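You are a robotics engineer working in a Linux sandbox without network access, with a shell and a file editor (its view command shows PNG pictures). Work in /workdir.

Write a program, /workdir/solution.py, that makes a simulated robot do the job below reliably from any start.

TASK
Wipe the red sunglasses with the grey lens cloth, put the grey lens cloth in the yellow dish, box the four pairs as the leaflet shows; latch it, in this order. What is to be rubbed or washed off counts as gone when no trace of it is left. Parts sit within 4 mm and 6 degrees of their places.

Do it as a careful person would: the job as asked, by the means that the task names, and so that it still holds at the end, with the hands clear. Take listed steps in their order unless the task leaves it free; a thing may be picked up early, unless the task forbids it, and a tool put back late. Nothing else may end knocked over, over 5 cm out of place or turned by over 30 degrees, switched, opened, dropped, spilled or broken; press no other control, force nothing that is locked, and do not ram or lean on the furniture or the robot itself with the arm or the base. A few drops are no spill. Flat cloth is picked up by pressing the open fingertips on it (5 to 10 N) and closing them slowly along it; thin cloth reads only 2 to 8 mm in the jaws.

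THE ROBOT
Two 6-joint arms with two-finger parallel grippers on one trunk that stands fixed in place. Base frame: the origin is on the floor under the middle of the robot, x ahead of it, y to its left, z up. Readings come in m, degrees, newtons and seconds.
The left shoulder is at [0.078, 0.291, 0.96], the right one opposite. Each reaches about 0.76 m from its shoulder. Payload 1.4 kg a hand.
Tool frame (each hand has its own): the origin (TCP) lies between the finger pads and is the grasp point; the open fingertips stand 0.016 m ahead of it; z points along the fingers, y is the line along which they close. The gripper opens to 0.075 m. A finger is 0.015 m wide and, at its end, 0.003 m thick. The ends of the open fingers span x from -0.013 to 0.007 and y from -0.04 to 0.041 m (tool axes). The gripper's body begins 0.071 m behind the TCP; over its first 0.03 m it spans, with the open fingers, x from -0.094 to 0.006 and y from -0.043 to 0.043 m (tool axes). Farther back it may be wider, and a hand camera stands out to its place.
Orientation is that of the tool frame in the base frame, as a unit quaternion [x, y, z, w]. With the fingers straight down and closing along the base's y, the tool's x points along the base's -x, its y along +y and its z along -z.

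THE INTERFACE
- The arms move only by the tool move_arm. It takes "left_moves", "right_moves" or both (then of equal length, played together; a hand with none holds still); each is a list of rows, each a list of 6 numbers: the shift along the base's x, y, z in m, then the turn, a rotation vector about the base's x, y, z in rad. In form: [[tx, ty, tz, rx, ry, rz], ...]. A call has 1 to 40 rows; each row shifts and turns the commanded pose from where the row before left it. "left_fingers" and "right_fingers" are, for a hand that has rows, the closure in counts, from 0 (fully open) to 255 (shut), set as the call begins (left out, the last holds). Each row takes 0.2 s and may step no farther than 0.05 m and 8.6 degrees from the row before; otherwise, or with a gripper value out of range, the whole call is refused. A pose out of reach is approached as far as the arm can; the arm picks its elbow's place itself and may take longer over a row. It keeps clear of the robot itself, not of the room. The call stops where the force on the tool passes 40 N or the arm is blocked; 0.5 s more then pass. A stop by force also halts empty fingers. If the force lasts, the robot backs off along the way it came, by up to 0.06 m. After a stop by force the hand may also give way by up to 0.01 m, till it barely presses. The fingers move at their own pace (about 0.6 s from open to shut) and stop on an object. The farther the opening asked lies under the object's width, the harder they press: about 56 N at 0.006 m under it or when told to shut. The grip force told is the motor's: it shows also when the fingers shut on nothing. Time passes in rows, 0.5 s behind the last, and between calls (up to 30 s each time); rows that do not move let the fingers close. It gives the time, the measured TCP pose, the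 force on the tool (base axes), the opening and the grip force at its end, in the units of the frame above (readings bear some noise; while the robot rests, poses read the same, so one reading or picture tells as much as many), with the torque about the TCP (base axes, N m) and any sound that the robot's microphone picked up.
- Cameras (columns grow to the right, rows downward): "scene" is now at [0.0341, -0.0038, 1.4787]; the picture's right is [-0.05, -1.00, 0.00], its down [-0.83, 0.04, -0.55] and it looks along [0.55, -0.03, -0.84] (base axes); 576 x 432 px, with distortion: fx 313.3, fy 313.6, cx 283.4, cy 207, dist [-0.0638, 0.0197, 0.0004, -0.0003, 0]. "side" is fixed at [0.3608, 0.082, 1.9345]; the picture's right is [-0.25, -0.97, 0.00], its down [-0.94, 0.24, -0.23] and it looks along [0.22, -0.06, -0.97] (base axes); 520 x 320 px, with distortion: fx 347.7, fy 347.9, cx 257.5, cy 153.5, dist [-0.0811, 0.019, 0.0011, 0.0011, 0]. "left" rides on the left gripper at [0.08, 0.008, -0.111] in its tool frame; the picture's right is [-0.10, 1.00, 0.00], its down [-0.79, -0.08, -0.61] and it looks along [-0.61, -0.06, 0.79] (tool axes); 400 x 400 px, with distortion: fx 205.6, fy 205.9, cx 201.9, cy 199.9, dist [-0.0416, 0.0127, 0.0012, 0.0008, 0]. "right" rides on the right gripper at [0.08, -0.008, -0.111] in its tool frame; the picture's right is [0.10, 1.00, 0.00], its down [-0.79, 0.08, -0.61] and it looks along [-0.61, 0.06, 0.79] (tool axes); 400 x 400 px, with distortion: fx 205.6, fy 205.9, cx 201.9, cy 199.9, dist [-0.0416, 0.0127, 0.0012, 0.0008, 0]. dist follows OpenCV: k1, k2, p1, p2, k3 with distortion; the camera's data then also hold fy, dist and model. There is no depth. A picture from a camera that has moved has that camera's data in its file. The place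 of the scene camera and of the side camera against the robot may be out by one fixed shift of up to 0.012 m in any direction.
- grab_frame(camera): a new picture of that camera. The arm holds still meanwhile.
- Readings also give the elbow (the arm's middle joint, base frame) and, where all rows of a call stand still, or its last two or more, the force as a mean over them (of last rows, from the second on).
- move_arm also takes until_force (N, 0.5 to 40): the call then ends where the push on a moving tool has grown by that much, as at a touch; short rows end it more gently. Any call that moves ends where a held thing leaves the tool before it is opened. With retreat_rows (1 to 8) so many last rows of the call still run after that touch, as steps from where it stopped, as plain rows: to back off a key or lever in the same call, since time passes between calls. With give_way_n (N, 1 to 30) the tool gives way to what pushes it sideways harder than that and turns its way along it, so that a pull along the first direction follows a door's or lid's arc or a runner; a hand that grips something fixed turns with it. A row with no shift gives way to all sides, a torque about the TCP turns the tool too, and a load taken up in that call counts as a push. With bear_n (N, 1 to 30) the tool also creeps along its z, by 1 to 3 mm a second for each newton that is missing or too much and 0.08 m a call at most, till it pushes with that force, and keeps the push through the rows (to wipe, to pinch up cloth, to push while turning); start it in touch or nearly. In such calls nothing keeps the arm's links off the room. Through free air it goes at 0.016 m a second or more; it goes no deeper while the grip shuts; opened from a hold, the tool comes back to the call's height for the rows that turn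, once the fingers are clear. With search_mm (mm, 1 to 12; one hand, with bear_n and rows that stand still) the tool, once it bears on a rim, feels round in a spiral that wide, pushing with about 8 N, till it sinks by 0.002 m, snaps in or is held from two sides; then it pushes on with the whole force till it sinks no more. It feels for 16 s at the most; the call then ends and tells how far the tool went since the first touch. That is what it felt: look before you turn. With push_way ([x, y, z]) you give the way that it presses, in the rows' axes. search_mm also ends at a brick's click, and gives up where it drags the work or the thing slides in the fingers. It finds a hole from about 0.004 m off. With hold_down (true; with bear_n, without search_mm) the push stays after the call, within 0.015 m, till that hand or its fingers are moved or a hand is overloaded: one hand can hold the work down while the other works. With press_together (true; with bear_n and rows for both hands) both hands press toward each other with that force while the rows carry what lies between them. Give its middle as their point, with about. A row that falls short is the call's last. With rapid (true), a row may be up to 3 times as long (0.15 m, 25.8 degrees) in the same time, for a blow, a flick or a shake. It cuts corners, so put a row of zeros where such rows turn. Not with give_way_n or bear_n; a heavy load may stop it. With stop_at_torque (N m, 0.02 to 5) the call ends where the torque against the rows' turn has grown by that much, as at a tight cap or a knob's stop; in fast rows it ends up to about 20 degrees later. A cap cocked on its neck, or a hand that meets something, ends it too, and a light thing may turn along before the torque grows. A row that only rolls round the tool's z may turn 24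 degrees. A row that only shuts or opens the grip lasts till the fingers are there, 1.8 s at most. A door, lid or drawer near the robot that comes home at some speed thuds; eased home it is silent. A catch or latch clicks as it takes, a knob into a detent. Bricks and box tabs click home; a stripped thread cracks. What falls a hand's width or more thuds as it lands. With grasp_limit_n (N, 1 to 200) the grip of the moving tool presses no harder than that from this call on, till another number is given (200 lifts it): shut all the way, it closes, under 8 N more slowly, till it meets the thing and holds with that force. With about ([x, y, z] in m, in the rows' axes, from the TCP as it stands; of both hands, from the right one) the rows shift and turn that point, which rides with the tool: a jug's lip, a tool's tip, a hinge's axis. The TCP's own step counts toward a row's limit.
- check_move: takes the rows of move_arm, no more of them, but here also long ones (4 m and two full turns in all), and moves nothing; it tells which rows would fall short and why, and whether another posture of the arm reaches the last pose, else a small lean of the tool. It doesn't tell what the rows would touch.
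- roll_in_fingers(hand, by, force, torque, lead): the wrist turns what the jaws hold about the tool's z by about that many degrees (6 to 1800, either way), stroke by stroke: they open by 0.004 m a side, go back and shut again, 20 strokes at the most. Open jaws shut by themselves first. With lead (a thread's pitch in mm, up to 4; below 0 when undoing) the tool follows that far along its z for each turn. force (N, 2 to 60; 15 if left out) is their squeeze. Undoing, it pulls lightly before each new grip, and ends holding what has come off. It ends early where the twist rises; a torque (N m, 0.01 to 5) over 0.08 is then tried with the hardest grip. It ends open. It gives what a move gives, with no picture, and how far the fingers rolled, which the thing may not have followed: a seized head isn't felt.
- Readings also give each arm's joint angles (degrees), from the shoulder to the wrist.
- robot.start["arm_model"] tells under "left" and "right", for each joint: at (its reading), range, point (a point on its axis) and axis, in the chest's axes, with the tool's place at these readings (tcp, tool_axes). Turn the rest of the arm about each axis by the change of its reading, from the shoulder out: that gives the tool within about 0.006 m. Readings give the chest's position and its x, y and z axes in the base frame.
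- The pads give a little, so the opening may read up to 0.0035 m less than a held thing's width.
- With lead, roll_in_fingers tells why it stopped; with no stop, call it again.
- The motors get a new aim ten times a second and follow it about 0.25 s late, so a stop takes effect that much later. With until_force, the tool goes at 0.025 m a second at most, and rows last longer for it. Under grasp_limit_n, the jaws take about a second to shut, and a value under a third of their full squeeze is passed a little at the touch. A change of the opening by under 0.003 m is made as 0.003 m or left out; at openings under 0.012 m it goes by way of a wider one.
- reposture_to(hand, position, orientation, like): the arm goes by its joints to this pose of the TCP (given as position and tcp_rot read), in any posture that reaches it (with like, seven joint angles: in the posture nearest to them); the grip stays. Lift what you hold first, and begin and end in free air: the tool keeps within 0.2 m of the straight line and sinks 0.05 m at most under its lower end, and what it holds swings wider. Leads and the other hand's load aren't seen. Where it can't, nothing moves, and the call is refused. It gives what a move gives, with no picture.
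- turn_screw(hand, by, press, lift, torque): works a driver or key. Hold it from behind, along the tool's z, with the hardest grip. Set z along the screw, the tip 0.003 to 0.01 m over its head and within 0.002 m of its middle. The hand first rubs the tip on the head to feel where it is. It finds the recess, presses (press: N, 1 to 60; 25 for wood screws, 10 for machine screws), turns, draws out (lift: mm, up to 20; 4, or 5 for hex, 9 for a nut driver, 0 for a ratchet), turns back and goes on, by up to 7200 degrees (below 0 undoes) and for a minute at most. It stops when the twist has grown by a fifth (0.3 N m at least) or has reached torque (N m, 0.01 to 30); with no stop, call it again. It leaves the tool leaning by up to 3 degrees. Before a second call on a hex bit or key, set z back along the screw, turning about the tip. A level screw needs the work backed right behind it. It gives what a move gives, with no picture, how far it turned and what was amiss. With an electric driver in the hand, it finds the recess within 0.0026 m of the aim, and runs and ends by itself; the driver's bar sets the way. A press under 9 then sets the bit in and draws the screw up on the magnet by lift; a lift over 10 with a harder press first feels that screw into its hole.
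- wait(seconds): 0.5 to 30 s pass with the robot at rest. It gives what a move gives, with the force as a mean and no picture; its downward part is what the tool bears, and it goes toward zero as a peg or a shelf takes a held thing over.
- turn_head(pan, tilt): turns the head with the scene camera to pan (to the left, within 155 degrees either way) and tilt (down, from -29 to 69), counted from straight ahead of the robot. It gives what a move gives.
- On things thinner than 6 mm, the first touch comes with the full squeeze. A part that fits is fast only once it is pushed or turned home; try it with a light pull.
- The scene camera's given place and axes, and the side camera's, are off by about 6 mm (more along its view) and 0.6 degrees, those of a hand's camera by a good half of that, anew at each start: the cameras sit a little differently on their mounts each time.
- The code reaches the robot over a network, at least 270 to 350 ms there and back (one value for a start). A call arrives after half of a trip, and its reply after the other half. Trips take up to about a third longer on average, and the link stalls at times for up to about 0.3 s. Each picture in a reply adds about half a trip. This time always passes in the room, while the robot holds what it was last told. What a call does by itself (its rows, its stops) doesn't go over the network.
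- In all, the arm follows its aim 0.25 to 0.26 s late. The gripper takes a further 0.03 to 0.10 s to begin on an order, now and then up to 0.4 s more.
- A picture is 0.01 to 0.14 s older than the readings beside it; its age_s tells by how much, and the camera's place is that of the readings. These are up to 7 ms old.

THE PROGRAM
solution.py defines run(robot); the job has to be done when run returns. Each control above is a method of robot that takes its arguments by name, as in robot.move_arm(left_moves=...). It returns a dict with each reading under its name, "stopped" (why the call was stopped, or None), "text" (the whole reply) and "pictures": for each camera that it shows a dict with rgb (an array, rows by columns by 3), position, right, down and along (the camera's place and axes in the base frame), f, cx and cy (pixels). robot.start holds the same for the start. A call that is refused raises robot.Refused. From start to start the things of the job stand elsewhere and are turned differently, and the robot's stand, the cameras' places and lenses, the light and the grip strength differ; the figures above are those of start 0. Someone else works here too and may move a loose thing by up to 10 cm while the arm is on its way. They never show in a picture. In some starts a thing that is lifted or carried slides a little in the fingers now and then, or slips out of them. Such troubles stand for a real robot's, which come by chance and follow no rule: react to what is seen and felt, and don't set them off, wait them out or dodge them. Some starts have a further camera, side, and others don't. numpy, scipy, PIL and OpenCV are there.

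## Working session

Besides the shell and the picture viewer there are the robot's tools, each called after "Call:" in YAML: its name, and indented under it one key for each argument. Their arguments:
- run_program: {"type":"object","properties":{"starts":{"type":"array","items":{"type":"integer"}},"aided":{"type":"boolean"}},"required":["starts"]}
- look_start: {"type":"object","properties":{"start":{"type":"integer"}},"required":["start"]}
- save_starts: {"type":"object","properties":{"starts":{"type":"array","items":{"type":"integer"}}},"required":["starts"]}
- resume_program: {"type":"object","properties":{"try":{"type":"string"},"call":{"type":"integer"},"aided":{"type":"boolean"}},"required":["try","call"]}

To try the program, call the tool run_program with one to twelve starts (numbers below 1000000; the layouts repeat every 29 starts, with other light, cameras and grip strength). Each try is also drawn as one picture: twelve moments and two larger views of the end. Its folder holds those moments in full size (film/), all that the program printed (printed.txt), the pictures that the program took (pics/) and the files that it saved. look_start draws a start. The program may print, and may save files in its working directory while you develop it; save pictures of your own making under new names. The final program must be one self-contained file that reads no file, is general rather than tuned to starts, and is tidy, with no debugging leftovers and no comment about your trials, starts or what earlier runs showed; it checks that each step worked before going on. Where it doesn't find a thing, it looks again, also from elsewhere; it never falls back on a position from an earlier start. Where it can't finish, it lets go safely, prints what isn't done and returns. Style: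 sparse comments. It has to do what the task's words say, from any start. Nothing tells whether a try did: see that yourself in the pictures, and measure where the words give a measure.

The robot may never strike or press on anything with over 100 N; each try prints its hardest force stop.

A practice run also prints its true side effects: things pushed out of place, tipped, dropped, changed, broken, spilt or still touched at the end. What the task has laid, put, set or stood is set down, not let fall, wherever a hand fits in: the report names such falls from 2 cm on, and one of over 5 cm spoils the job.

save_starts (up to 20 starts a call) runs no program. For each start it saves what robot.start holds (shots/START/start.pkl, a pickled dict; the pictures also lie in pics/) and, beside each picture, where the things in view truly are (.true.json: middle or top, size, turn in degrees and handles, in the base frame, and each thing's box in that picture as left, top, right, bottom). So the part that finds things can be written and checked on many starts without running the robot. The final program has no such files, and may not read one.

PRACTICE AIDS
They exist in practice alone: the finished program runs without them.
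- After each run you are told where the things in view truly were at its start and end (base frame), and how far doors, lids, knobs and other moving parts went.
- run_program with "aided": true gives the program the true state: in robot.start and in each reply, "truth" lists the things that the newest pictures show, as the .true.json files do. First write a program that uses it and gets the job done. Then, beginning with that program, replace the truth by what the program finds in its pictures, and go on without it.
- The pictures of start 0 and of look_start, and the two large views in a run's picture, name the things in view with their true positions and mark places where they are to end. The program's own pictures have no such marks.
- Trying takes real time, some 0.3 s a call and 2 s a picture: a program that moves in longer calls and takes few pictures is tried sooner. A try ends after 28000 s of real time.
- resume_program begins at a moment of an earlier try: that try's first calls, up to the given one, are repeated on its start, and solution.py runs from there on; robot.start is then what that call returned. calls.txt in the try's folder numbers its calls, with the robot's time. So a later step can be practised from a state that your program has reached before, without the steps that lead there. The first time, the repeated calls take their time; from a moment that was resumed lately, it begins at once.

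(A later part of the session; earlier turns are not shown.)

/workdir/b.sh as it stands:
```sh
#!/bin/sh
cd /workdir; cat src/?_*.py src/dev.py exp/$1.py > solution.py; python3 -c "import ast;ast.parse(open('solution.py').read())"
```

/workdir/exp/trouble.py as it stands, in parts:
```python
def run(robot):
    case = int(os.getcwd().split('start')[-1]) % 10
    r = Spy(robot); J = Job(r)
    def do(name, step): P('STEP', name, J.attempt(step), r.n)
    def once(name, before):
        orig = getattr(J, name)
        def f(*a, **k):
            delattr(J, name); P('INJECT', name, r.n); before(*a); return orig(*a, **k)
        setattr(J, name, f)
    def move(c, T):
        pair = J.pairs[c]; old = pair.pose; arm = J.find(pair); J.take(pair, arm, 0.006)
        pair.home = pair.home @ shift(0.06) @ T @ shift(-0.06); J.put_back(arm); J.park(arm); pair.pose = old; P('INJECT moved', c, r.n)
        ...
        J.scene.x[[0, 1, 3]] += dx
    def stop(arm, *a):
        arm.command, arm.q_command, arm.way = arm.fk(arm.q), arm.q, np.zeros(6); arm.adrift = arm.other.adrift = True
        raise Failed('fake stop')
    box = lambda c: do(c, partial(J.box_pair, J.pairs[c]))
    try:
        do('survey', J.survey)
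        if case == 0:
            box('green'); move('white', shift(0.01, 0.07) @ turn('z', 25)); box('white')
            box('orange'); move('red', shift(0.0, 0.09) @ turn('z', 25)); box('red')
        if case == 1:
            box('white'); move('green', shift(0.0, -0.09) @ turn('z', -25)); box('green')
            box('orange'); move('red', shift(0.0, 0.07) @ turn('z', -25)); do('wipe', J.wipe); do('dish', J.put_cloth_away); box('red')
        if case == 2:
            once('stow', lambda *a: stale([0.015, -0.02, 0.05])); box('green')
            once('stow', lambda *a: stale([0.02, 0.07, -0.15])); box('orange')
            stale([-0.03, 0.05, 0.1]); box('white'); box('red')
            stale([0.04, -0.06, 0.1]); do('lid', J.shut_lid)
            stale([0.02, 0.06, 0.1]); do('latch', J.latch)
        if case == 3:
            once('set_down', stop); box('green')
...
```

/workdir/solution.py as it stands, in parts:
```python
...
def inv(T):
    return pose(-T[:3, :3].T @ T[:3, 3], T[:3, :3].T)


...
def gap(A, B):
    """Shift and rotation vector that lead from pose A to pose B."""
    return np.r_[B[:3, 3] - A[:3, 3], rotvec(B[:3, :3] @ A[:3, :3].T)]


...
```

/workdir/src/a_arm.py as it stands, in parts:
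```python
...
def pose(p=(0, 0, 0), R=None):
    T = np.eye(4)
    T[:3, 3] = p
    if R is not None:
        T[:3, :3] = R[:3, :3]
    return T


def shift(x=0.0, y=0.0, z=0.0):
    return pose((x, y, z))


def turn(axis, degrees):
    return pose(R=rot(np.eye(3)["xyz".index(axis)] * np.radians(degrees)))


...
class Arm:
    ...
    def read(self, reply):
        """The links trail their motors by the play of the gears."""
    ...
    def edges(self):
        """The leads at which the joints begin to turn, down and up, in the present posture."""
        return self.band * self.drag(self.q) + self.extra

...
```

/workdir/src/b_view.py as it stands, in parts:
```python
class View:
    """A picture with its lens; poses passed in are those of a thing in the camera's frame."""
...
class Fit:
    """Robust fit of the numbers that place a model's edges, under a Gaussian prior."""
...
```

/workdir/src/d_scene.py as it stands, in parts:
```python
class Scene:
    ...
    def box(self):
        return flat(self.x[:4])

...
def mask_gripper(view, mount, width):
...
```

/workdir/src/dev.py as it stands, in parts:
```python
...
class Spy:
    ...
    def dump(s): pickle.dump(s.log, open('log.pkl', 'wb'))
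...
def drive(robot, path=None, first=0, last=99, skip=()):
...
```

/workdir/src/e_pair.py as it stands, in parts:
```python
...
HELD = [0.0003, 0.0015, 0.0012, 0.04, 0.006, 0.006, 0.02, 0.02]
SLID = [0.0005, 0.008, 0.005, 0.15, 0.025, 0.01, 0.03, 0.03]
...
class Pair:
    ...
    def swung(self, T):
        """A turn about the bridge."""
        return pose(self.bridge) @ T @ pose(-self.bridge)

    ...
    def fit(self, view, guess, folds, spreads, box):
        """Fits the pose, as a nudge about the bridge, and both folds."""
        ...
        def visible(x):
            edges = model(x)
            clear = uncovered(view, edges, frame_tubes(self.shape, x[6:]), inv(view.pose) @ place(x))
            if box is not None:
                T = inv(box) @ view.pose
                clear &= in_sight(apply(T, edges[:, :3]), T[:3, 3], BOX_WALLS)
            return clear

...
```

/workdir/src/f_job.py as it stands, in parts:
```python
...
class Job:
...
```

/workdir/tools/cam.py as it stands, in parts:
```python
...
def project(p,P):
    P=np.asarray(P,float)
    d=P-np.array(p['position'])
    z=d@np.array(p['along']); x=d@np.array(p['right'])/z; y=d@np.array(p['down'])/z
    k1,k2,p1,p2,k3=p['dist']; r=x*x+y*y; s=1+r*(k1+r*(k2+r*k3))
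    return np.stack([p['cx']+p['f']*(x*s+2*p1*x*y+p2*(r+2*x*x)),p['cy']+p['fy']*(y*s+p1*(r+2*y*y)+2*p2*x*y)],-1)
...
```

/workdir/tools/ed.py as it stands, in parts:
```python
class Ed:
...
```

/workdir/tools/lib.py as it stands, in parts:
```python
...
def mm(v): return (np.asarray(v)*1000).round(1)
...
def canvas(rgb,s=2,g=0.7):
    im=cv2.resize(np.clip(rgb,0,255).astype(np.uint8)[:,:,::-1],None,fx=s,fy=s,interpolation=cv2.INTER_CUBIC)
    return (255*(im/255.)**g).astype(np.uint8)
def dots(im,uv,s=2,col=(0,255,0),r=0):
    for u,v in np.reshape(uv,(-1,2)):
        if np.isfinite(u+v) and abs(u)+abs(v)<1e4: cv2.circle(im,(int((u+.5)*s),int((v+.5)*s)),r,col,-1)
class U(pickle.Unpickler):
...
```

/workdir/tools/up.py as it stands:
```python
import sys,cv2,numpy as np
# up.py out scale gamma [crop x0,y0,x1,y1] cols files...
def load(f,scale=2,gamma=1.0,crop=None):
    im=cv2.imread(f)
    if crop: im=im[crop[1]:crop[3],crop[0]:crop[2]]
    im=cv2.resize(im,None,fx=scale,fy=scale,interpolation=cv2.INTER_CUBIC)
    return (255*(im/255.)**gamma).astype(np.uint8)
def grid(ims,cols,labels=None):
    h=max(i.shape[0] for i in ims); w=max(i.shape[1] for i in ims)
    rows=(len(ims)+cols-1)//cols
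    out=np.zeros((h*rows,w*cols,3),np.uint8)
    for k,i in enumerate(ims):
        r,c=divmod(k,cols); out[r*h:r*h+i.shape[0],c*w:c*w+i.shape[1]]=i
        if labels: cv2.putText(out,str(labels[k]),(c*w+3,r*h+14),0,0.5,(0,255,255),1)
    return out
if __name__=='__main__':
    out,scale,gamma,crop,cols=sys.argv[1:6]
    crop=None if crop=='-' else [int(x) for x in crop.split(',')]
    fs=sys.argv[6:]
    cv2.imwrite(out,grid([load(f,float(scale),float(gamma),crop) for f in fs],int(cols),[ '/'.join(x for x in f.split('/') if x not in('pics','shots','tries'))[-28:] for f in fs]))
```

```bash
cd /workdir && ls -la runs/04[89]*/log.pkl runs/05*/log.pkl; ls tools; sed -n 40,75p runs/051_start31/out.txt | cut -c1-220
```

```text
-rw-r--r-- 1 agent agent 17269811 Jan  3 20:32 runs/051_start30/log.pkl
-rw-r--r-- 1 agent agent 34166919 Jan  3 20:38 runs/051_start31/log.pkl
-rw-r--r-- 1 agent agent 11821000 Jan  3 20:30 runs/051_start32/log.pkl
-rw-r--r-- 1 agent agent 11821262 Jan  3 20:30 runs/051_start33/log.pkl
boxcal.py
boxcal2.py
boxcal3.py
calls.py
cam.py
clasp.py
clasp2.py
ed.py
findtest.py
fine.py
fingercal.py
foldfit.py
foldik.py
free.py
fric.py
fric2.py
fric3.py
fric4.py
gl0.py
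glfit.py
heldstat.py
heldtrue.py
inhand.py
jerr.py
jl.py
kf.py
kin.py
kincal.py
lag.py
lagfit.py
layers.py
leaf0.py
leaf1.py
leaf2.py
leaf3.py
leaf4.py
lib.py
lidik.py
lint.py
meet.py
meet2.py
plot.py
prints.py
reach.py
replay.py
scenetest.py
seat.py
stowfit.py
t.py
truths.py
up.py
50 held 56/0.64 TRIES 2 white rel box [ -20.9 -167.6   86.3] [ 4.4 -0.1  0.3] folds [83. 88.] | TRUE(0) [ -21. -170.  112.] yaw 0.0 tilt 1 folds [83.5, 88.5]
   in hand change [-0.1  1.5  2.9] mm [-4.8  0.3 -0.1] deg
tilt 0
52 scene 201/0.93 box 191/204 surprise [-0.3 -0.4  0.3] [ 0.1 -0.   0.1] box [ 0.4882 -0.0028  0.7551 -0.007 ]
      creep [ 0.    0.   -0.   -1.55  0.2   2.19] [ 0.    0.   -0.01  0.14  0.23 -0.11] [-0.1 -1.   0.2 -0.4 -1.2 -0.1]
54 scene 193/0.90 box 181/201 surprise [-0.1 -0.   0. ] [ 0.  -0.   0.1] box [ 0.4881 -0.0028  0.7551 -0.0071]
      creep [ 0.    3.48  0.   -2.05  0.    0.  ] [ 0.   -0.18 -0.03 -0.39  0.   -0.01] [ 2.2  1.6  1.1 -0.7 -0.8 -0.1]
56 scene 187/0.91 box 182/201 surprise [0.1 0.3 0.1] [ 0.1 -0.   0. ] box [ 0.4882 -0.0028  0.755  -0.0071]
   home [ 2.3  1.9  1.7 -0.6 -0.9 -0.1]
      creep [0.   0.   0.   0.37 0.   0.  ] [ 0.    0.    0.01 -0.24  0.    0.  ] [ 0.8  0.8 -0.1 -0.8 -0.6 -0.1]
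      creep [0.   0.   0.   0.23 0.   0.  ] [0.   0.   0.18 0.07 0.   0.  ] [-1.3 -0.6 -0.6 -1.  -0.4 -0.1]
      creep [-0.65  0.    0.    0.   -1.54 -0.85] [ 0.15  0.    0.    0.07  0.17 -0.05] [-0.8  0.2  0.3 -0.2 -0.1  0.3]
60 scene 188/0.90 box 183/204 surprise [-0.4 -0.2  0.1] [ 0.  0. -0.] box [ 0.4882 -0.0028  0.755  -0.007 ]
   home [-0.6  0.4  1.4 -0.1 -0.2  0.3]
      creep [ 0.    0.    0.   -0.23  0.17  0.  ] [ 0.    0.    0.   -0.35  0.09  0.  ] [ 1.6  0.8  0.  -0.1 -0.4  0.3]
      creep [ 0.    0.   -0.    0.25  0.    0.56] [ 0.    0.    0.01  0.65 -0.01 -0.05] [-2.7 -1.9 -0.2 -0.5  0.2 -0. ]
      creep [ 0.    0.    0.   -0.63  0.    0.  ] [0.   0.   0.   0.27 0.   0.  ] [-1.1 -0.8  0.  -0.3 -0.  -0. ]
64 scene 189/0.90 box 185/206 surprise [0.3 0.2 0.1] [ 0. -0. -0.] box [ 0.4882 -0.0028  0.7549 -0.0069]
   home [-0.1 -0.1  1.4 -0.2 -0.2 -0. ]
      creep [0.   1.13 0.   0.   0.   0.  ] [ 0.   -0.23 -0.05 -0.03  0.    0.  ] [ 1.   0.6  1.4  0.1 -0.2 -0. ]
      creep [0.   0.39 0.   0.   0.   0.  ] [ 0.   -0.41  0.   -0.04  0.    0.  ] [ 1.3  0.9  2.1  0.2 -0.3  0. ]
      creep [0.   0.54 0.   0.   0.   0.  ] [ 0.   -0.55  0.03 -0.07  0.    0.  ] [ 1.7  1.2  2.7  0.2 -0.3  0. ]
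down [0.2 0.  1.4] TRUE(0) [-30.  -1.  33.] yaw 0.0 tilt 5 folds [83.5, 88.5] [-0.3 -0.3 -0.1]
before TRUE(0) [-30.  -1.  33.] yaw 0.0 tilt 5 folds [83.5, 88.5]
after TRUE(0) [-28.   0.  30.] yaw 5.0 tilt 3 folds [83.5, 88.5] 0.0129
      creep [ 0.   -3.08  0.    1.51  0.47  0.  ] [ 0.   -0.23  0.    0.07  0.26  0.  ] [ 0.5 -0.5  1.   0.3 -1.3 -0.1]
74 scene 243/0.87 box 199/235 surprise [ 0.1 -0.3  0.5] [-0.1 -0.1  0. ] box [ 0.4882 -0.0028  0.7551 -0.0065]
74 stowed 112/0.75 white rel box [-28.9  -0.8   6.6] [-0.   0.   3.9] folds [83. 88.] | TRUE(0) [-29.  -1.  29.] yaw 4.0 tilt 0 folds [83.5, 88.5]
   off [ 1.2 -0.8  0.6] [-0.   0.   3.9]
STEP white True 75
77 scene 176/0.92 box 135/150 surprise [ 0.4 -0.2  0.1] [ 0.  -0.1 -0.1] box [ 0.4883 -0.003   0.7551 -0.0065]
77 near 99/0.77 green rel box [ -60.7 -195.2    0. ] [-0. -0. -0.] folds [-0. -1.] | TRUE(0) [ -61. -195.   23.] yaw 0.0 tilt 0 folds [0.0, 0.0]
grasp 30 [0. 0. 0.]
79 scene 31/0.94 box 0/0 surprise [ 0. -0. -0.] [-0. -0. -0.] box [ 0.4883 -0.003   0.755  -0.0065]
79 last 104/0.70 green rel box [ -61.1 -194.9    0.2] [ 0. -0. -0.] folds [-0.  0.] | TRUE(0) [ -61. -195.   23.] yaw 0.0 tilt 0 folds [0.0, 0.0]
      creep [ 0.    2.5  -0.   -1.55 -0.27  0.  ] [ 0.   -0.45  0.01 -0.49  0.06  0.  ] [ 3.1  0.3  1.7  0.  -0.1  0.1]ls: cannot access 'runs/04[89]*/log.pkl': No such file or directory
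```

```bash
cd /workdir && cat tools/lib.py; ls shots | tr '\n' ' '; ls runs/04[689]*/state_folded* runs/051*/state_folded* | wc -l; nproc
```

```text
import sys,pickle,json,glob
sys.path.insert(0,'/workdir/tools')
for _f in sorted(glob.glob('/workdir/src/?_*.py')): exec(compile(open(_f).read(),_f,'exec'))
from up import grid
np.set_printoptions(precision=4,suppress=True,linewidth=200)
def mm(v): return (np.asarray(v)*1000).round(1)
def fmt(e): return '%s mm %s deg'%(mm(e[:3]),np.degrees(e[3:6]).round(2))
class Fake:
    def __init__(s,start):
        s.start=start
        if 'arm_model' not in start: s.start=dict(start,arm_model=pickle.load(open('/workdir/shots/0/start.pkl','rb'))['arm_model'])
def frames(run):
    log=pickle.load(open(f'/workdir/runs/{run}/log.pkl','rb')); last=None; truth={}
    for e in log:
        if 'left_position' in e: last=e
        for t in e.get('truth') or []: truth[t['name']]=dict(t,n=e['n'])
        for c,p in (e.get('pictures') or {}).items():
            yield dict(n=e['n'],cam=c,pic=p,read=last,start=log[0],truth=dict(truth))
def canvas(rgb,s=2,g=0.7):
    im=cv2.resize(np.clip(rgb,0,255).astype(np.uint8)[:,:,::-1],None,fx=s,fy=s,interpolation=cv2.INTER_CUBIC)
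    return (255*(im/255.)**g).astype(np.uint8)
def dots(im,uv,s=2,col=(0,255,0),r=0):
    for u,v in np.reshape(uv,(-1,2)):
        if np.isfinite(u+v) and abs(u)+abs(v)<1e4: cv2.circle(im,(int((u+.5)*s),int((v+.5)*s)),r,col,-1)
class U(pickle.Unpickler):
    def persistent_load(s,n): return globals()[n]
def state(path): return U(open('/workdir/runs/'+path,'rb')).load()[1]
def P(*a): print(*a)
0 1 10 11 12 13 14 15 16 17 18 19 2 20 21 22 23 24 25 26 27 28 29 3 30 31 32 33 34 35 36 37 38 39 4 44 48 5 6 7 8 9 73
2
```

```bash
cd /workdir && cat > tools/slide.py <<'EOF'
exec(open('/workdir/tools/lib.py').read())
import re,os
rows=[]
for f in sorted(glob.glob('/workdir/runs/04[89]*/state_folded*')+glob.glob('/workdir/runs/051*/state_folded*')):
    d=os.path.dirname(f); c=f.split('_')[-1][:-4]; st=d.split('start')[-1]
    n,job=U(open(f,'rb')).load()
    pair=job.pairs[c]; arm=[a for a in job.arms if a.held is pair][0]
    pics=sorted(p for p in glob.glob(d+'/p*_%s.png'%arm.side) if int(os.path.basename(p)[1:5])>n)
    if not pics: continue
    pic=dict(pickle.load(open('/workdir/shots/%s/start.pkl'%st,'rb'))['pictures'][arm.side],rgb=cv2.imread(pics[0])[:,:,::-1])
    view=View(pic); mask_gripper(view,arm.mount,0.004); view.pose=arm.mount
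    out=[]
    for T in (np.eye(4),shift(y=0.005),shift(y=-0.005),shift(z=0.004),pair.swung(turn('x',9)),pair.swung(turn('x',-9))):
        a=pair.fit(view,pair.in_hand@T,pair.folds,HELD,None); b=pair.fit(view,pair.in_hand@T,pair.folds,np.maximum(HELD,SLID),None)
        out.append('%d/%.2f %d/%.2f'%(a.count,a.share,b.count,b.share))
        e=lambda fit:gap(shift(z=.022),inv(pair.in_hand)@fit.pose@shift(z=.022))
        rows.append((c,len(out)-1,a.count,a.share,b.count,b.share,e(a),e(b)))
    print(d[-11:],c,' | '.join(out),flush=True)
pickle.dump(rows,open('/tmp/slide.pkl','wb'))
EOF
time python3 tools/slide.py
```

```text
048_start14 green 61/0.67 65/0.70 | 48/0.54 64/0.69 | 55/0.60 66/0.71 | 58/0.66 66/0.72 | 54/0.59 52/0.61 | 60/0.61 68/0.74
048_start14 orange 51/0.66 48/0.63 | 50/0.64 51/0.68 | 45/0.62 57/0.73 | 47/0.66 54/0.69 | 52/0.67 51/0.66 | 50/0.66 55/0.71
048_start14 red 60/0.63 65/0.70 | 64/0.62 63/0.70 | 52/0.54 65/0.71 | 52/0.57 61/0.67 | 49/0.47 64/0.45 | 54/0.57 62/0.68
048_start14 white 44/0.49 48/0.54 | 41/0.47 47/0.55 | 45/0.50 51/0.58 | 47/0.55 46/0.57 | 45/0.49 53/0.60 | 42/0.52 52/0.63
048_start15 green 55/0.59 52/0.55 | 36/0.40 52/0.55 | 40/0.42 52/0.55 | 42/0.48 51/0.55 | 41/0.47 52/0.56 | 32/0.31 47/0.49
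048_start15 orange 53/0.65 59/0.76 | 49/0.59 57/0.73 | 45/0.57 57/0.73 | 47/0.64 58/0.75 | 48/0.60 58/0.73 | 53/0.65 53/0.69
048_start15 red 63/0.75 67/0.78 | 63/0.70 64/0.75 | 57/0.66 66/0.73 | 52/0.64 64/0.77 | 54/0.58 62/0.74 | 54/0.64 63/0.72
048_start15 white 39/0.46 37/0.47 | 31/0.40 36/0.46 | 39/0.43 39/0.48 | 45/0.59 41/0.50 | 40/0.49 38/0.48 | 37/0.45 47/0.56
048_start25 green 55/0.54 59/0.58 | 47/0.47 57/0.57 | 52/0.50 58/0.59 | 42/0.47 57/0.58 | 42/0.45 38/0.43 | 31/0.26 42/0.35
048_start25 orange 43/0.57 50/0.64 | 42/0.55 50/0.66 | 43/0.60 51/0.65 | 42/0.61 49/0.64 | 43/0.58 48/0.62 | 44/0.59 50/0.64
048_start25 red 54/0.59 65/0.71 | 58/0.57 67/0.73 | 46/0.52 63/0.68 | 48/0.56 66/0.72 | 44/0.44 67/0.72 | 50/0.57 60/0.65
048_start25 white 58/0.67 60/0.71 | 42/0.48 60/0.69 | 52/0.60 58/0.61 | 43/0.52 59/0.69 | 45/0.56 50/0.60 | 38/0.47 65/0.67
048_start26 green 35/0.32 29/0.27 | 32/0.32 50/0.50 | 46/0.46 51/0.52 | 30/0.32 46/0.46 | 34/0.38 35/0.38 | 20/0.17 35/0.28
048_start26 orange 51/0.66 54/0.71 | 55/0.69 54/0.70 | 47/0.61 51/0.71 | 48/0.65 49/0.70 | 45/0.55 49/0.64 | 55/0.71 51/0.70
048_start26 red 68/0.77 69/0.77 | 69/0.76 67/0.75 | 57/0.64 68/0.77 | 58/0.69 70/0.80 | 49/0.53 70/0.79 | 55/0.63 66/0.74
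048_start26 white 54/0.63 58/0.67 | 40/0.45 62/0.65 | 58/0.66 57/0.66 | 43/0.49 49/0.58 | 54/0.64 57/0.63 | 45/0.49 53/0.51
048_start39 green 57/0.63 59/0.62 | 47/0.53 60/0.66 | 58/0.63 60/0.65 | 56/0.64 58/0.62 | 49/0.56 53/0.61 | 43/0.44 57/0.62
048_start39 orange 55/0.68 64/0.76 | 54/0.64 65/0.76 | 47/0.58 61/0.71 | 51/0.68 66/0.78 | 54/0.64 66/0.77 | 54/0.66 64/0.74
048_start39 white 48/0.58 51/0.59 | 29/0.36 48/0.57 | 36/0.43 53/0.62 | 41/0.53 42/0.51 | 42/0.49 47/0.53 | 48/0.55 52/0.59
049_start14 green 57/0.66 57/0.63 | 44/0.50 54/0.59 | 52/0.58 55/0.60 | 42/0.51 58/0.62 | 43/0.50 41/0.47 | 37/0.40 58/0.63
049_start14 orange 54/0.68 63/0.80 | 53/0.67 63/0.79 | 43/0.56 61/0.77 | 46/0.66 62/0.81 | 50/0.66 63/0.80 | 50/0.64 60/0.78
049_start14 red 55/0.62 55/0.71 | 57/0.65 54/0.69 | 45/0.51 55/0.71 | 46/0.57 56/0.72 | 44/0.47 57/0.57 | 57/0.71 59/0.76
049_start14 white 50/0.59 55/0.69 | 44/0.53 56/0.60 | 44/0.51 44/0.54 | 51/0.64 49/0.58 | 45/0.51 48/0.57 | 32/0.43 52/0.63
049_start25 green 50/0.50 56/0.55 | 37/0.37 54/0.53 | 41/0.41 56/0.55 | 34/0.38 52/0.51 | 37/0.41 51/0.50 | 30/0.29 41/0.33
049_start25 orange 54/0.68 53/0.67 | 53/0.65 54/0.68 | 46/0.59 52/0.68 | 48/0.65 53/0.70 | 50/0.60 55/0.71 | 49/0.63 54/0.70
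049_start25 red 65/0.69 71/0.74 | 66/0.69 72/0.74 | 56/0.60 72/0.75 | 56/0.68 71/0.74 | 53/0.51 73/0.75 | 51/0.59 68/0.71
049_start25 white 53/0.60 55/0.60 | 43/0.51 49/0.49 | 44/0.51 53/0.59 | 46/0.57 45/0.51 | 41/0.49 41/0.49 | 47/0.53 47/0.55
049_start26 green 49/0.53 44/0.48 | 38/0.41 49/0.53 | 48/0.49 45/0.49 | 39/0.44 51/0.57 | 42/0.47 40/0.46 | 40/0.41 32/0.27
049_start26 orange 48/0.60 54/0.77 | 45/0.55 54/0.78 | 45/0.58 55/0.79 | 46/0.60 54/0.79 | 45/0.56 49/0.68 | 47/0.57 53/0.76
049_start26 red 52/0.60 49/0.60 | 51/0.57 56/0.71 | 41/0.46 51/0.59 | 50/0.62 49/0.61 | 50/0.52 48/0.59 | 51/0.61 50/0.60
049_start26 white 57/0.64 54/0.61 | 44/0.51 58/0.66 | 54/0.60 55/0.64 | 46/0.53 46/0.53 | 56/0.67 56/0.64 | 45/0.52 57/0.55
049_start39 green 55/0.60 63/0.66 | 47/0.53 62/0.65 | 50/0.53 58/0.62 | 46/0.55 57/0.62 | 43/0.51 61/0.64 | 53/0.55 60/0.62
049_start39 orange 59/0.74 59/0.73 | 54/0.68 62/0.76 | 45/0.57 60/0.71 | 51/0.71 58/0.72 | 57/0.70 57/0.72 | 53/0.65 62/0.77
049_start39 red 64/0.65 66/0.66 | 65/0.64 68/0.68 | 50/0.52 67/0.66 | 56/0.61 67/0.68 | 56/0.54 65/0.49 | 52/0.57 64/0.65
049_start39 white 48/0.60 44/0.55 | 34/0.42 47/0.57 | 40/0.47 45/0.53 | 43/0.56 44/0.59 | 42/0.55 43/0.54 | 48/0.59 49/0.60
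049_start44 green 57/0.62 61/0.64 | 47/0.54 55/0.62 | 55/0.57 66/0.69 | 53/0.62 66/0.69 | 48/0.55 55/0.61 | 47/0.45 59/0.63
049_start44 orange 53/0.66 58/0.79 | 47/0.59 58/0.81 | 45/0.56 58/0.79 | 48/0.68 58/0.81 | 44/0.52 55/0.75 | 42/0.58 56/0.77
049_start44 red 68/0.69 80/0.76 | 68/0.65 85/0.81 | 66/0.67 80/0.76 | 57/0.64 85/0.81 | 60/0.59 85/0.81 | 64/0.71 84/0.78
049_start44 white 58/0.64 60/0.69 | 50/0.59 61/0.70 | 56/0.62 61/0.69 | 55/0.66 57/0.69 | 60/0.71 57/0.66 | 59/0.70 62/0.71
049_start48 green 59/0.60 60/0.61 | 43/0.44 61/0.62 | 57/0.56 61/0.63 | 49/0.52 55/0.59 | 52/0.57 45/0.51 | 41/0.39 55/0.47
049_start48 orange 48/0.67 49/0.72 | 40/0.54 50/0.75 | 40/0.56 50/0.75 | 45/0.66 49/0.74 | 47/0.64 48/0.69 | 48/0.70 52/0.80
049_start48 red 65/0.71 80/0.80 | 64/0.67 80/0.81 | 58/0.62 66/0.51 | 55/0.66 77/0.79 | 48/0.50 76/0.78 | 59/0.66 80/0.81
049_start48 white 48/0.59 57/0.66 | 42/0.51 57/0.64 | 51/0.57 58/0.67 | 47/0.59 55/0.62 | 44/0.56 56/0.64 | 52/0.60 57/0.53
051_start30 green 61/0.62 64/0.61 | 50/0.51 59/0.58 | 61/0.60 64/0.63 | 55/0.57 64/0.63 | 69/0.69 66/0.64 | 48/0.45 67/0.66
051_start31 green 56/0.64 57/0.66 | 42/0.47 59/0.66 | 56/0.64 62/0.66 | 53/0.61 59/0.68 | 49/0.54 58/0.69 | 50/0.53 52/0.51
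051_start31 orange 61/0.69 57/0.69 | 60/0.68 56/0.68 | 59/0.68 57/0.67 | 51/0.65 58/0.68 | 55/0.60 59/0.69 | 56/0.68 55/0.67
051_start31 white 29/0.33 50/0.64 | 38/0.47 49/0.64 | 47/0.60 47/0.57 | 42/0.55 50/0.61 | 52/0.61 53/0.61 | 43/0.52 55/0.60Traceback (most recent call last):
  File "/workdir/tools/slide.py", line 6, in <module>
    n,job=U(open(f,'rb')).load()
          ~~~~~~~~~~~~~~~~~~~~^^
EOFError: Ran out of input

real	0m33.733s
user	1m4.960s
sys	0m1.745s
```

```bash
cd /workdir && cat > tools/slide2.py <<'EOF'
exec(open('/workdir/tools/lib.py').read())
import re,os
L0=likeliest
ims=[]
for f in sorted(glob.glob('/workdir/runs/04[89]*/state_folded*')+glob.glob('/workdir/runs/051_start3[01]/state_folded*')):
    d=os.path.dirname(f); c=f.split('_')[-1][:-4]; st=d.split('start')[-1]
    n,job=U(open(f,'rb')).load()
    pair=job.pairs[c]; arm=[a for a in job.arms if a.held is pair][0]
    pics=sorted(p for p in glob.glob(d+'/p*_%s.png'%arm.side) if int(os.path.basename(p)[1:5])>n)
    if not pics or c not in('green','white'): continue
    pic=dict(pickle.load(open('/workdir/shots/%s/start.pkl'%st,'rb'))['pictures'][arm.side],rgb=cv2.imread(pics[0])[:,:,::-1])
    view=View(pic); mask_gripper(view,arm.mount,0.004); view.pose=arm.mount
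    out=[]
    for likeliest in (L0,lambda v,m,mean,*a:mean):
        a=pair.fit(view,pair.in_hand,pair.folds,HELD,None)
        e=gap(shift(z=.022),inv(pair.in_hand)@a.pose@shift(z=.022))
        out.append('%d/%.2f %s %.1f'%(a.count,a.share,mm(e[:3]),np.degrees(e[3])))
        if (st,c,d[-11:-8]) in(('31','white','051'),('26','green','048'),('15','white','048')):
            im=canvas(view.rgb,3); uv=view.project(a.edges[:,:3]); dots(im,uv[a.shown&~a.good],3,(255,0,255),1); dots(im,uv[a.good],3,(0,255,0),1); ims.append(im[100:900,350:850])
    print(d[-11:],c,' | '.join(out),flush=True)
cv2.imwrite('/workdir/v/a.png',np.vstack([np.hstack(ims[0::2]),np.hstack(ims[1::2])]))
EOF
time python3 tools/slide2.py
```

```text
048_start14 green 61/0.67 [ 0.  -0.4  0.1] 0.6 | 62/0.67 [ 0.1 -0.6 -0.2] -0.3
048_start14 white 44/0.49 [ 0.1 -0.5 -0.4] 0.3 | 43/0.49 [ 0.2 -0.6 -0.4] 0.4
048_start15 green 55/0.59 [ 0.1 -0.5 -0.2] -0.1 | 54/0.57 [ 0.1 -0.5 -0.2] -0.2
048_start15 white 39/0.46 [ 0.1 -0.7 -0. ] 0.2 | 40/0.48 [ 0.1 -0.7 -0. ] 0.1
048_start25 green 55/0.54 [ 0.  -0.6 -0.2] -0.0 | 55/0.54 [ 0.  -0.6 -0.2] 0.0
048_start25 white 58/0.67 [ 0.2 -0.2 -0.3] 0.6 | 54/0.62 [ 0.2 -0.1 -0.3] 0.4
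048_start26 green 35/0.32 [ 0.1 -0.2 -0.1] -0.5 | 46/0.46 [ 0.1 -0.4 -0.2] -0.0
048_start26 white 54/0.63 [ 0.2 -0.4 -0.2] 1.2 | 50/0.56 [0.1 0.1 0.1] 0.1
048_start39 green 57/0.63 [0.  0.  0.1] 0.7 | 60/0.66 [0.1 0.1 0.1] 0.9
048_start39 white 48/0.58 [ 0.1 -0.6 -0. ] 0.6 | 42/0.55 [ 0.1 -0.4 -0.1] 0.7
049_start14 green 57/0.66 [-0.   0.1 -0. ] 0.8 | 56/0.64 [-0.   0.1  0. ] 0.7
049_start14 white 50/0.59 [ 0.1 -0.7 -0.4] 0.4 | 49/0.58 [ 0.1 -0.6 -0.4] 0.2
049_start25 green 50/0.50 [ 0.1 -0.5 -0.4] -0.1 | 48/0.48 [ 0.1 -0.5 -0.4] -0.1
049_start25 white 53/0.60 [ 0.  -0.5 -0.3] -0.1 | 53/0.60 [ 0.  -0.5 -0.3] 0.0
049_start26 green 49/0.53 [ 0.1  0.  -0. ] 0.6 | 49/0.53 [ 0.1  0.1 -0. ] 0.6
049_start26 white 57/0.64 [ 0.2 -0.6 -0.3] 0.9 | 58/0.65 [ 0.2 -0.6 -0.3] 0.8
049_start39 green 55/0.60 [-0.  -0.5 -0.2] -0.2 | 54/0.59 [-0.  -0.4 -0.2] -0.2
049_start39 white 48/0.60 [-0.1 -0.9  0.1] -0.4 | 47/0.55 [-0.1 -0.8  0.1] -0.4
049_start44 green 57/0.62 [ 0.1 -0.5 -0.4] 0.2 | 59/0.63 [ 0.1 -0.5 -0.3] 0.1
049_start44 white 58/0.64 [-0.1 -0.7  0.1] -0.1 | 60/0.73 [-0.1 -0.5  0.1] 0.1
049_start48 green 59/0.60 [ 0.  -0.5  0.1] 0.3 | 58/0.59 [ 0.  -0.4  0.1] 0.2
049_start48 white 48/0.59 [ 0.2 -0.3 -0.3] 0.6 | 53/0.62 [ 0.2 -0.4 -0.4] 0.3
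051_start30 green 61/0.62 [0.  0.4 0.2] 1.8 | 61/0.61 [0.  0.4 0.2] 1.9
051_start31 green 56/0.64 [-0.  -0.4 -0.1] 0.7 | 58/0.67 [-0.  -0.4 -0.1] 0.5
051_start31 white 29/0.33 [ 0.1 -0.7 -0.2] -1.2 | 50/0.63 [ 0.1  0.2 -0. ] 1.4
real	0m2.936s
user	0m5.371s
sys	0m0.208s
```

View /workdir/v/a.png

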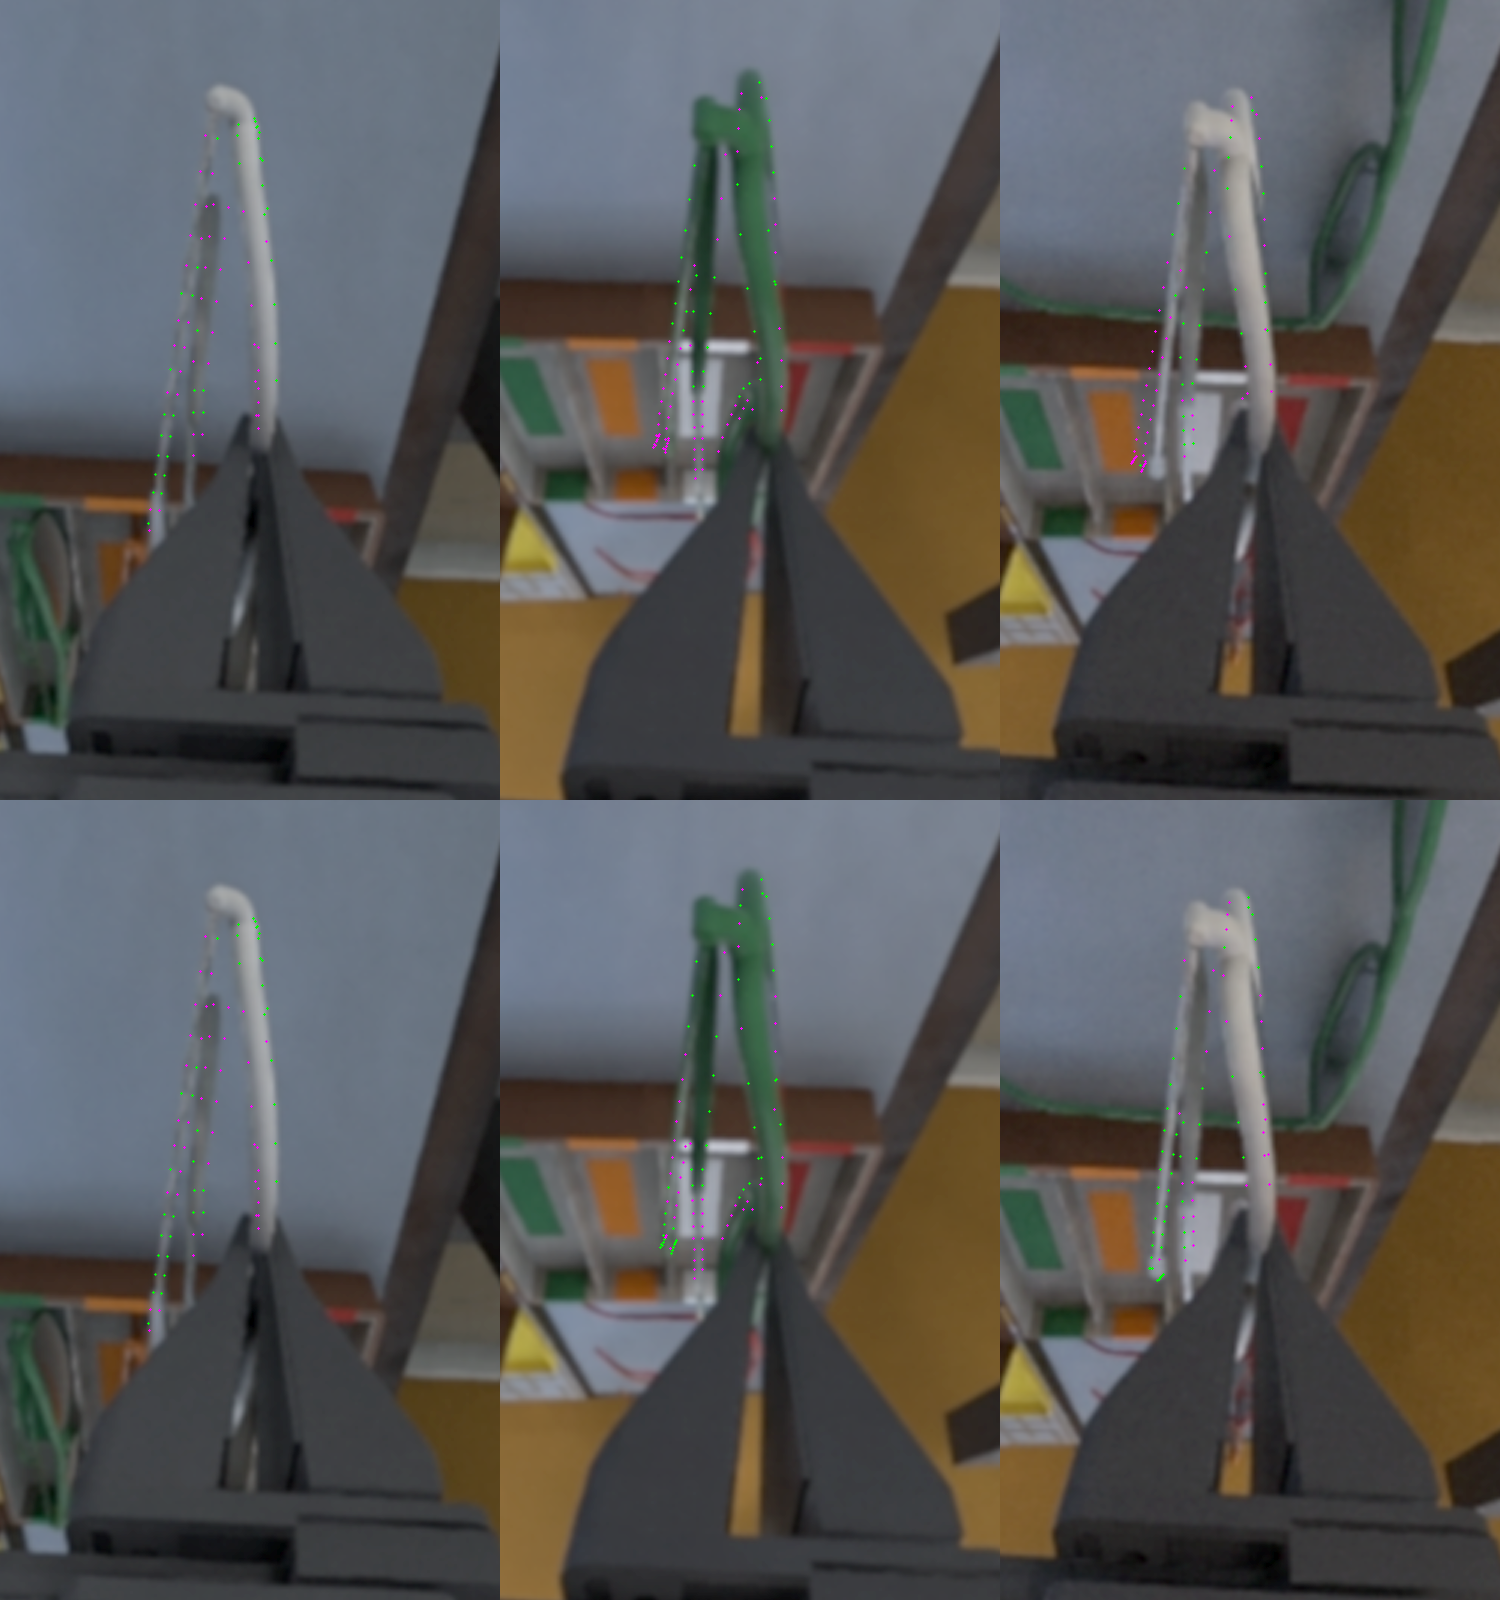

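```bash
cd /workdir && cat > /tmp/e.py <<'EOF'
import sys; sys.path.insert(0,'/workdir/tools')
from ed import Ed
R=Ed('e_pair.py')
R("""        fit = Fit(view, model, mean, cov, (6, 4, 3, 2), likeliest(view, model, mean, cov, visible(mean)), visible)
""","""        starts = mean, likeliest(view, model, mean, cov, visible(mean))
        fit = max((Fit(view, model, mean, cov, (6, 4, 3, 2), start, visible) for start in starts), key=lambda fit: fit.count)
""")
EOF
python3 /tmp/e.py; cat tools/ed.py; git -C /workdir status 2>/dev/null | head -1; grep -n "starts = mean" -A2 src/e_pair.py; grep -h "SETBACK\|STEP\|INJECT\|Failed\|grasp [0-9]" runs/051_start3[01]/out.txt | cut -c1-200
```

```text
class Ed:
    def __init__(s,f): s.f='/workdir/src/'+f; s.s=open(s.f).read()
    def __call__(s,a,b):
        assert s.s.count(a)==1,(s.s.count(a),a); s.s=s.s.replace(a,b); open(s.f,'w').write(s.s)
    def between(s,a,b,new):
        i=s.s.index(a); j=s.s.index(b,i+1); s.s=s.s[:i]+new+s.s[j:]; open(s.f,'w').write(s.s)
199:        starts = mean, likeliest(view, model, mean, cov, visible(mean))
200-        fit = max((Fit(view, model, mean, cov, (6, 4, 3, 2), start, visible) for start in starts), key=lambda fit: fit.count)
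201-        fit.pose, fit.folds = place(fit.x), fit.x[6:]
STEP survey True 24
grasp 30 [0. 0. 0.]
STEP green True 70
grasp 24 [0. 0. 0.]
    pair.home = pair.home @ shift(0.06) @ T @ shift(-0.06); J.put_back(arm); J.park(arm); pair.pose = old; P('INJECT moved', c, r.n)
    raise Failed("the %s hand can't reach %s" % (self.side, goal[:3, 3].round(2)))
<run_path>.Failed: the right hand can't reach [ 0.44 -0.33  0.86]
STEP survey True 24
grasp 24 [0. 0. 0.]
STEP white True 75
grasp 30 [0. 0. 0.]
INJECT moved green 91
grasp 30 [0. 0. 0.]
STEP green True 141
grasp 30 [0. 0. 0.]
STEP orange True 184
grasp 30 [0. 0. 0.]
    pair.home = pair.home @ shift(0.06) @ T @ shift(-0.06); J.put_back(arm); J.park(arm); pair.pose = old; P('INJECT moved', c, r.n)
    raise Failed("the %s hand can't reach %s" % (self.side, goal[:3, 3].round(2)))
<run_path>.Failed: the left hand can't reach [0.43 0.3  0.8 ]
```

```bash
cd /workdir && python3 - <<'EOF'
s=open('exp/trouble.py').read()
s=s.replace("    r = Spy(robot); J = Job(r)\n","    if case > 3: return drive(robot)\n    globals()['keep'] = lambda *a: None\n    r = Spy(robot); J = Job(r)\n")
s=s.replace("move('white', shift(0.01, 0.07) @ turn('z', 25))","move('white', shift(0.01, 0.07) @ turn('z', -22))")
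s=s.replace("move('red', shift(0.0, 0.07) @ turn('z', -25))","move('red', shift(0.0, 0.07) @ turn('z', 20))")
s=s.replace("            box('white'); move('green', shift(0.0, -0.09) @ turn('z', -25)); box('green')\n","")
open('exp/trouble.py','w').write(s)
EOF
./b.sh trouble
```

```text
(no output)
```

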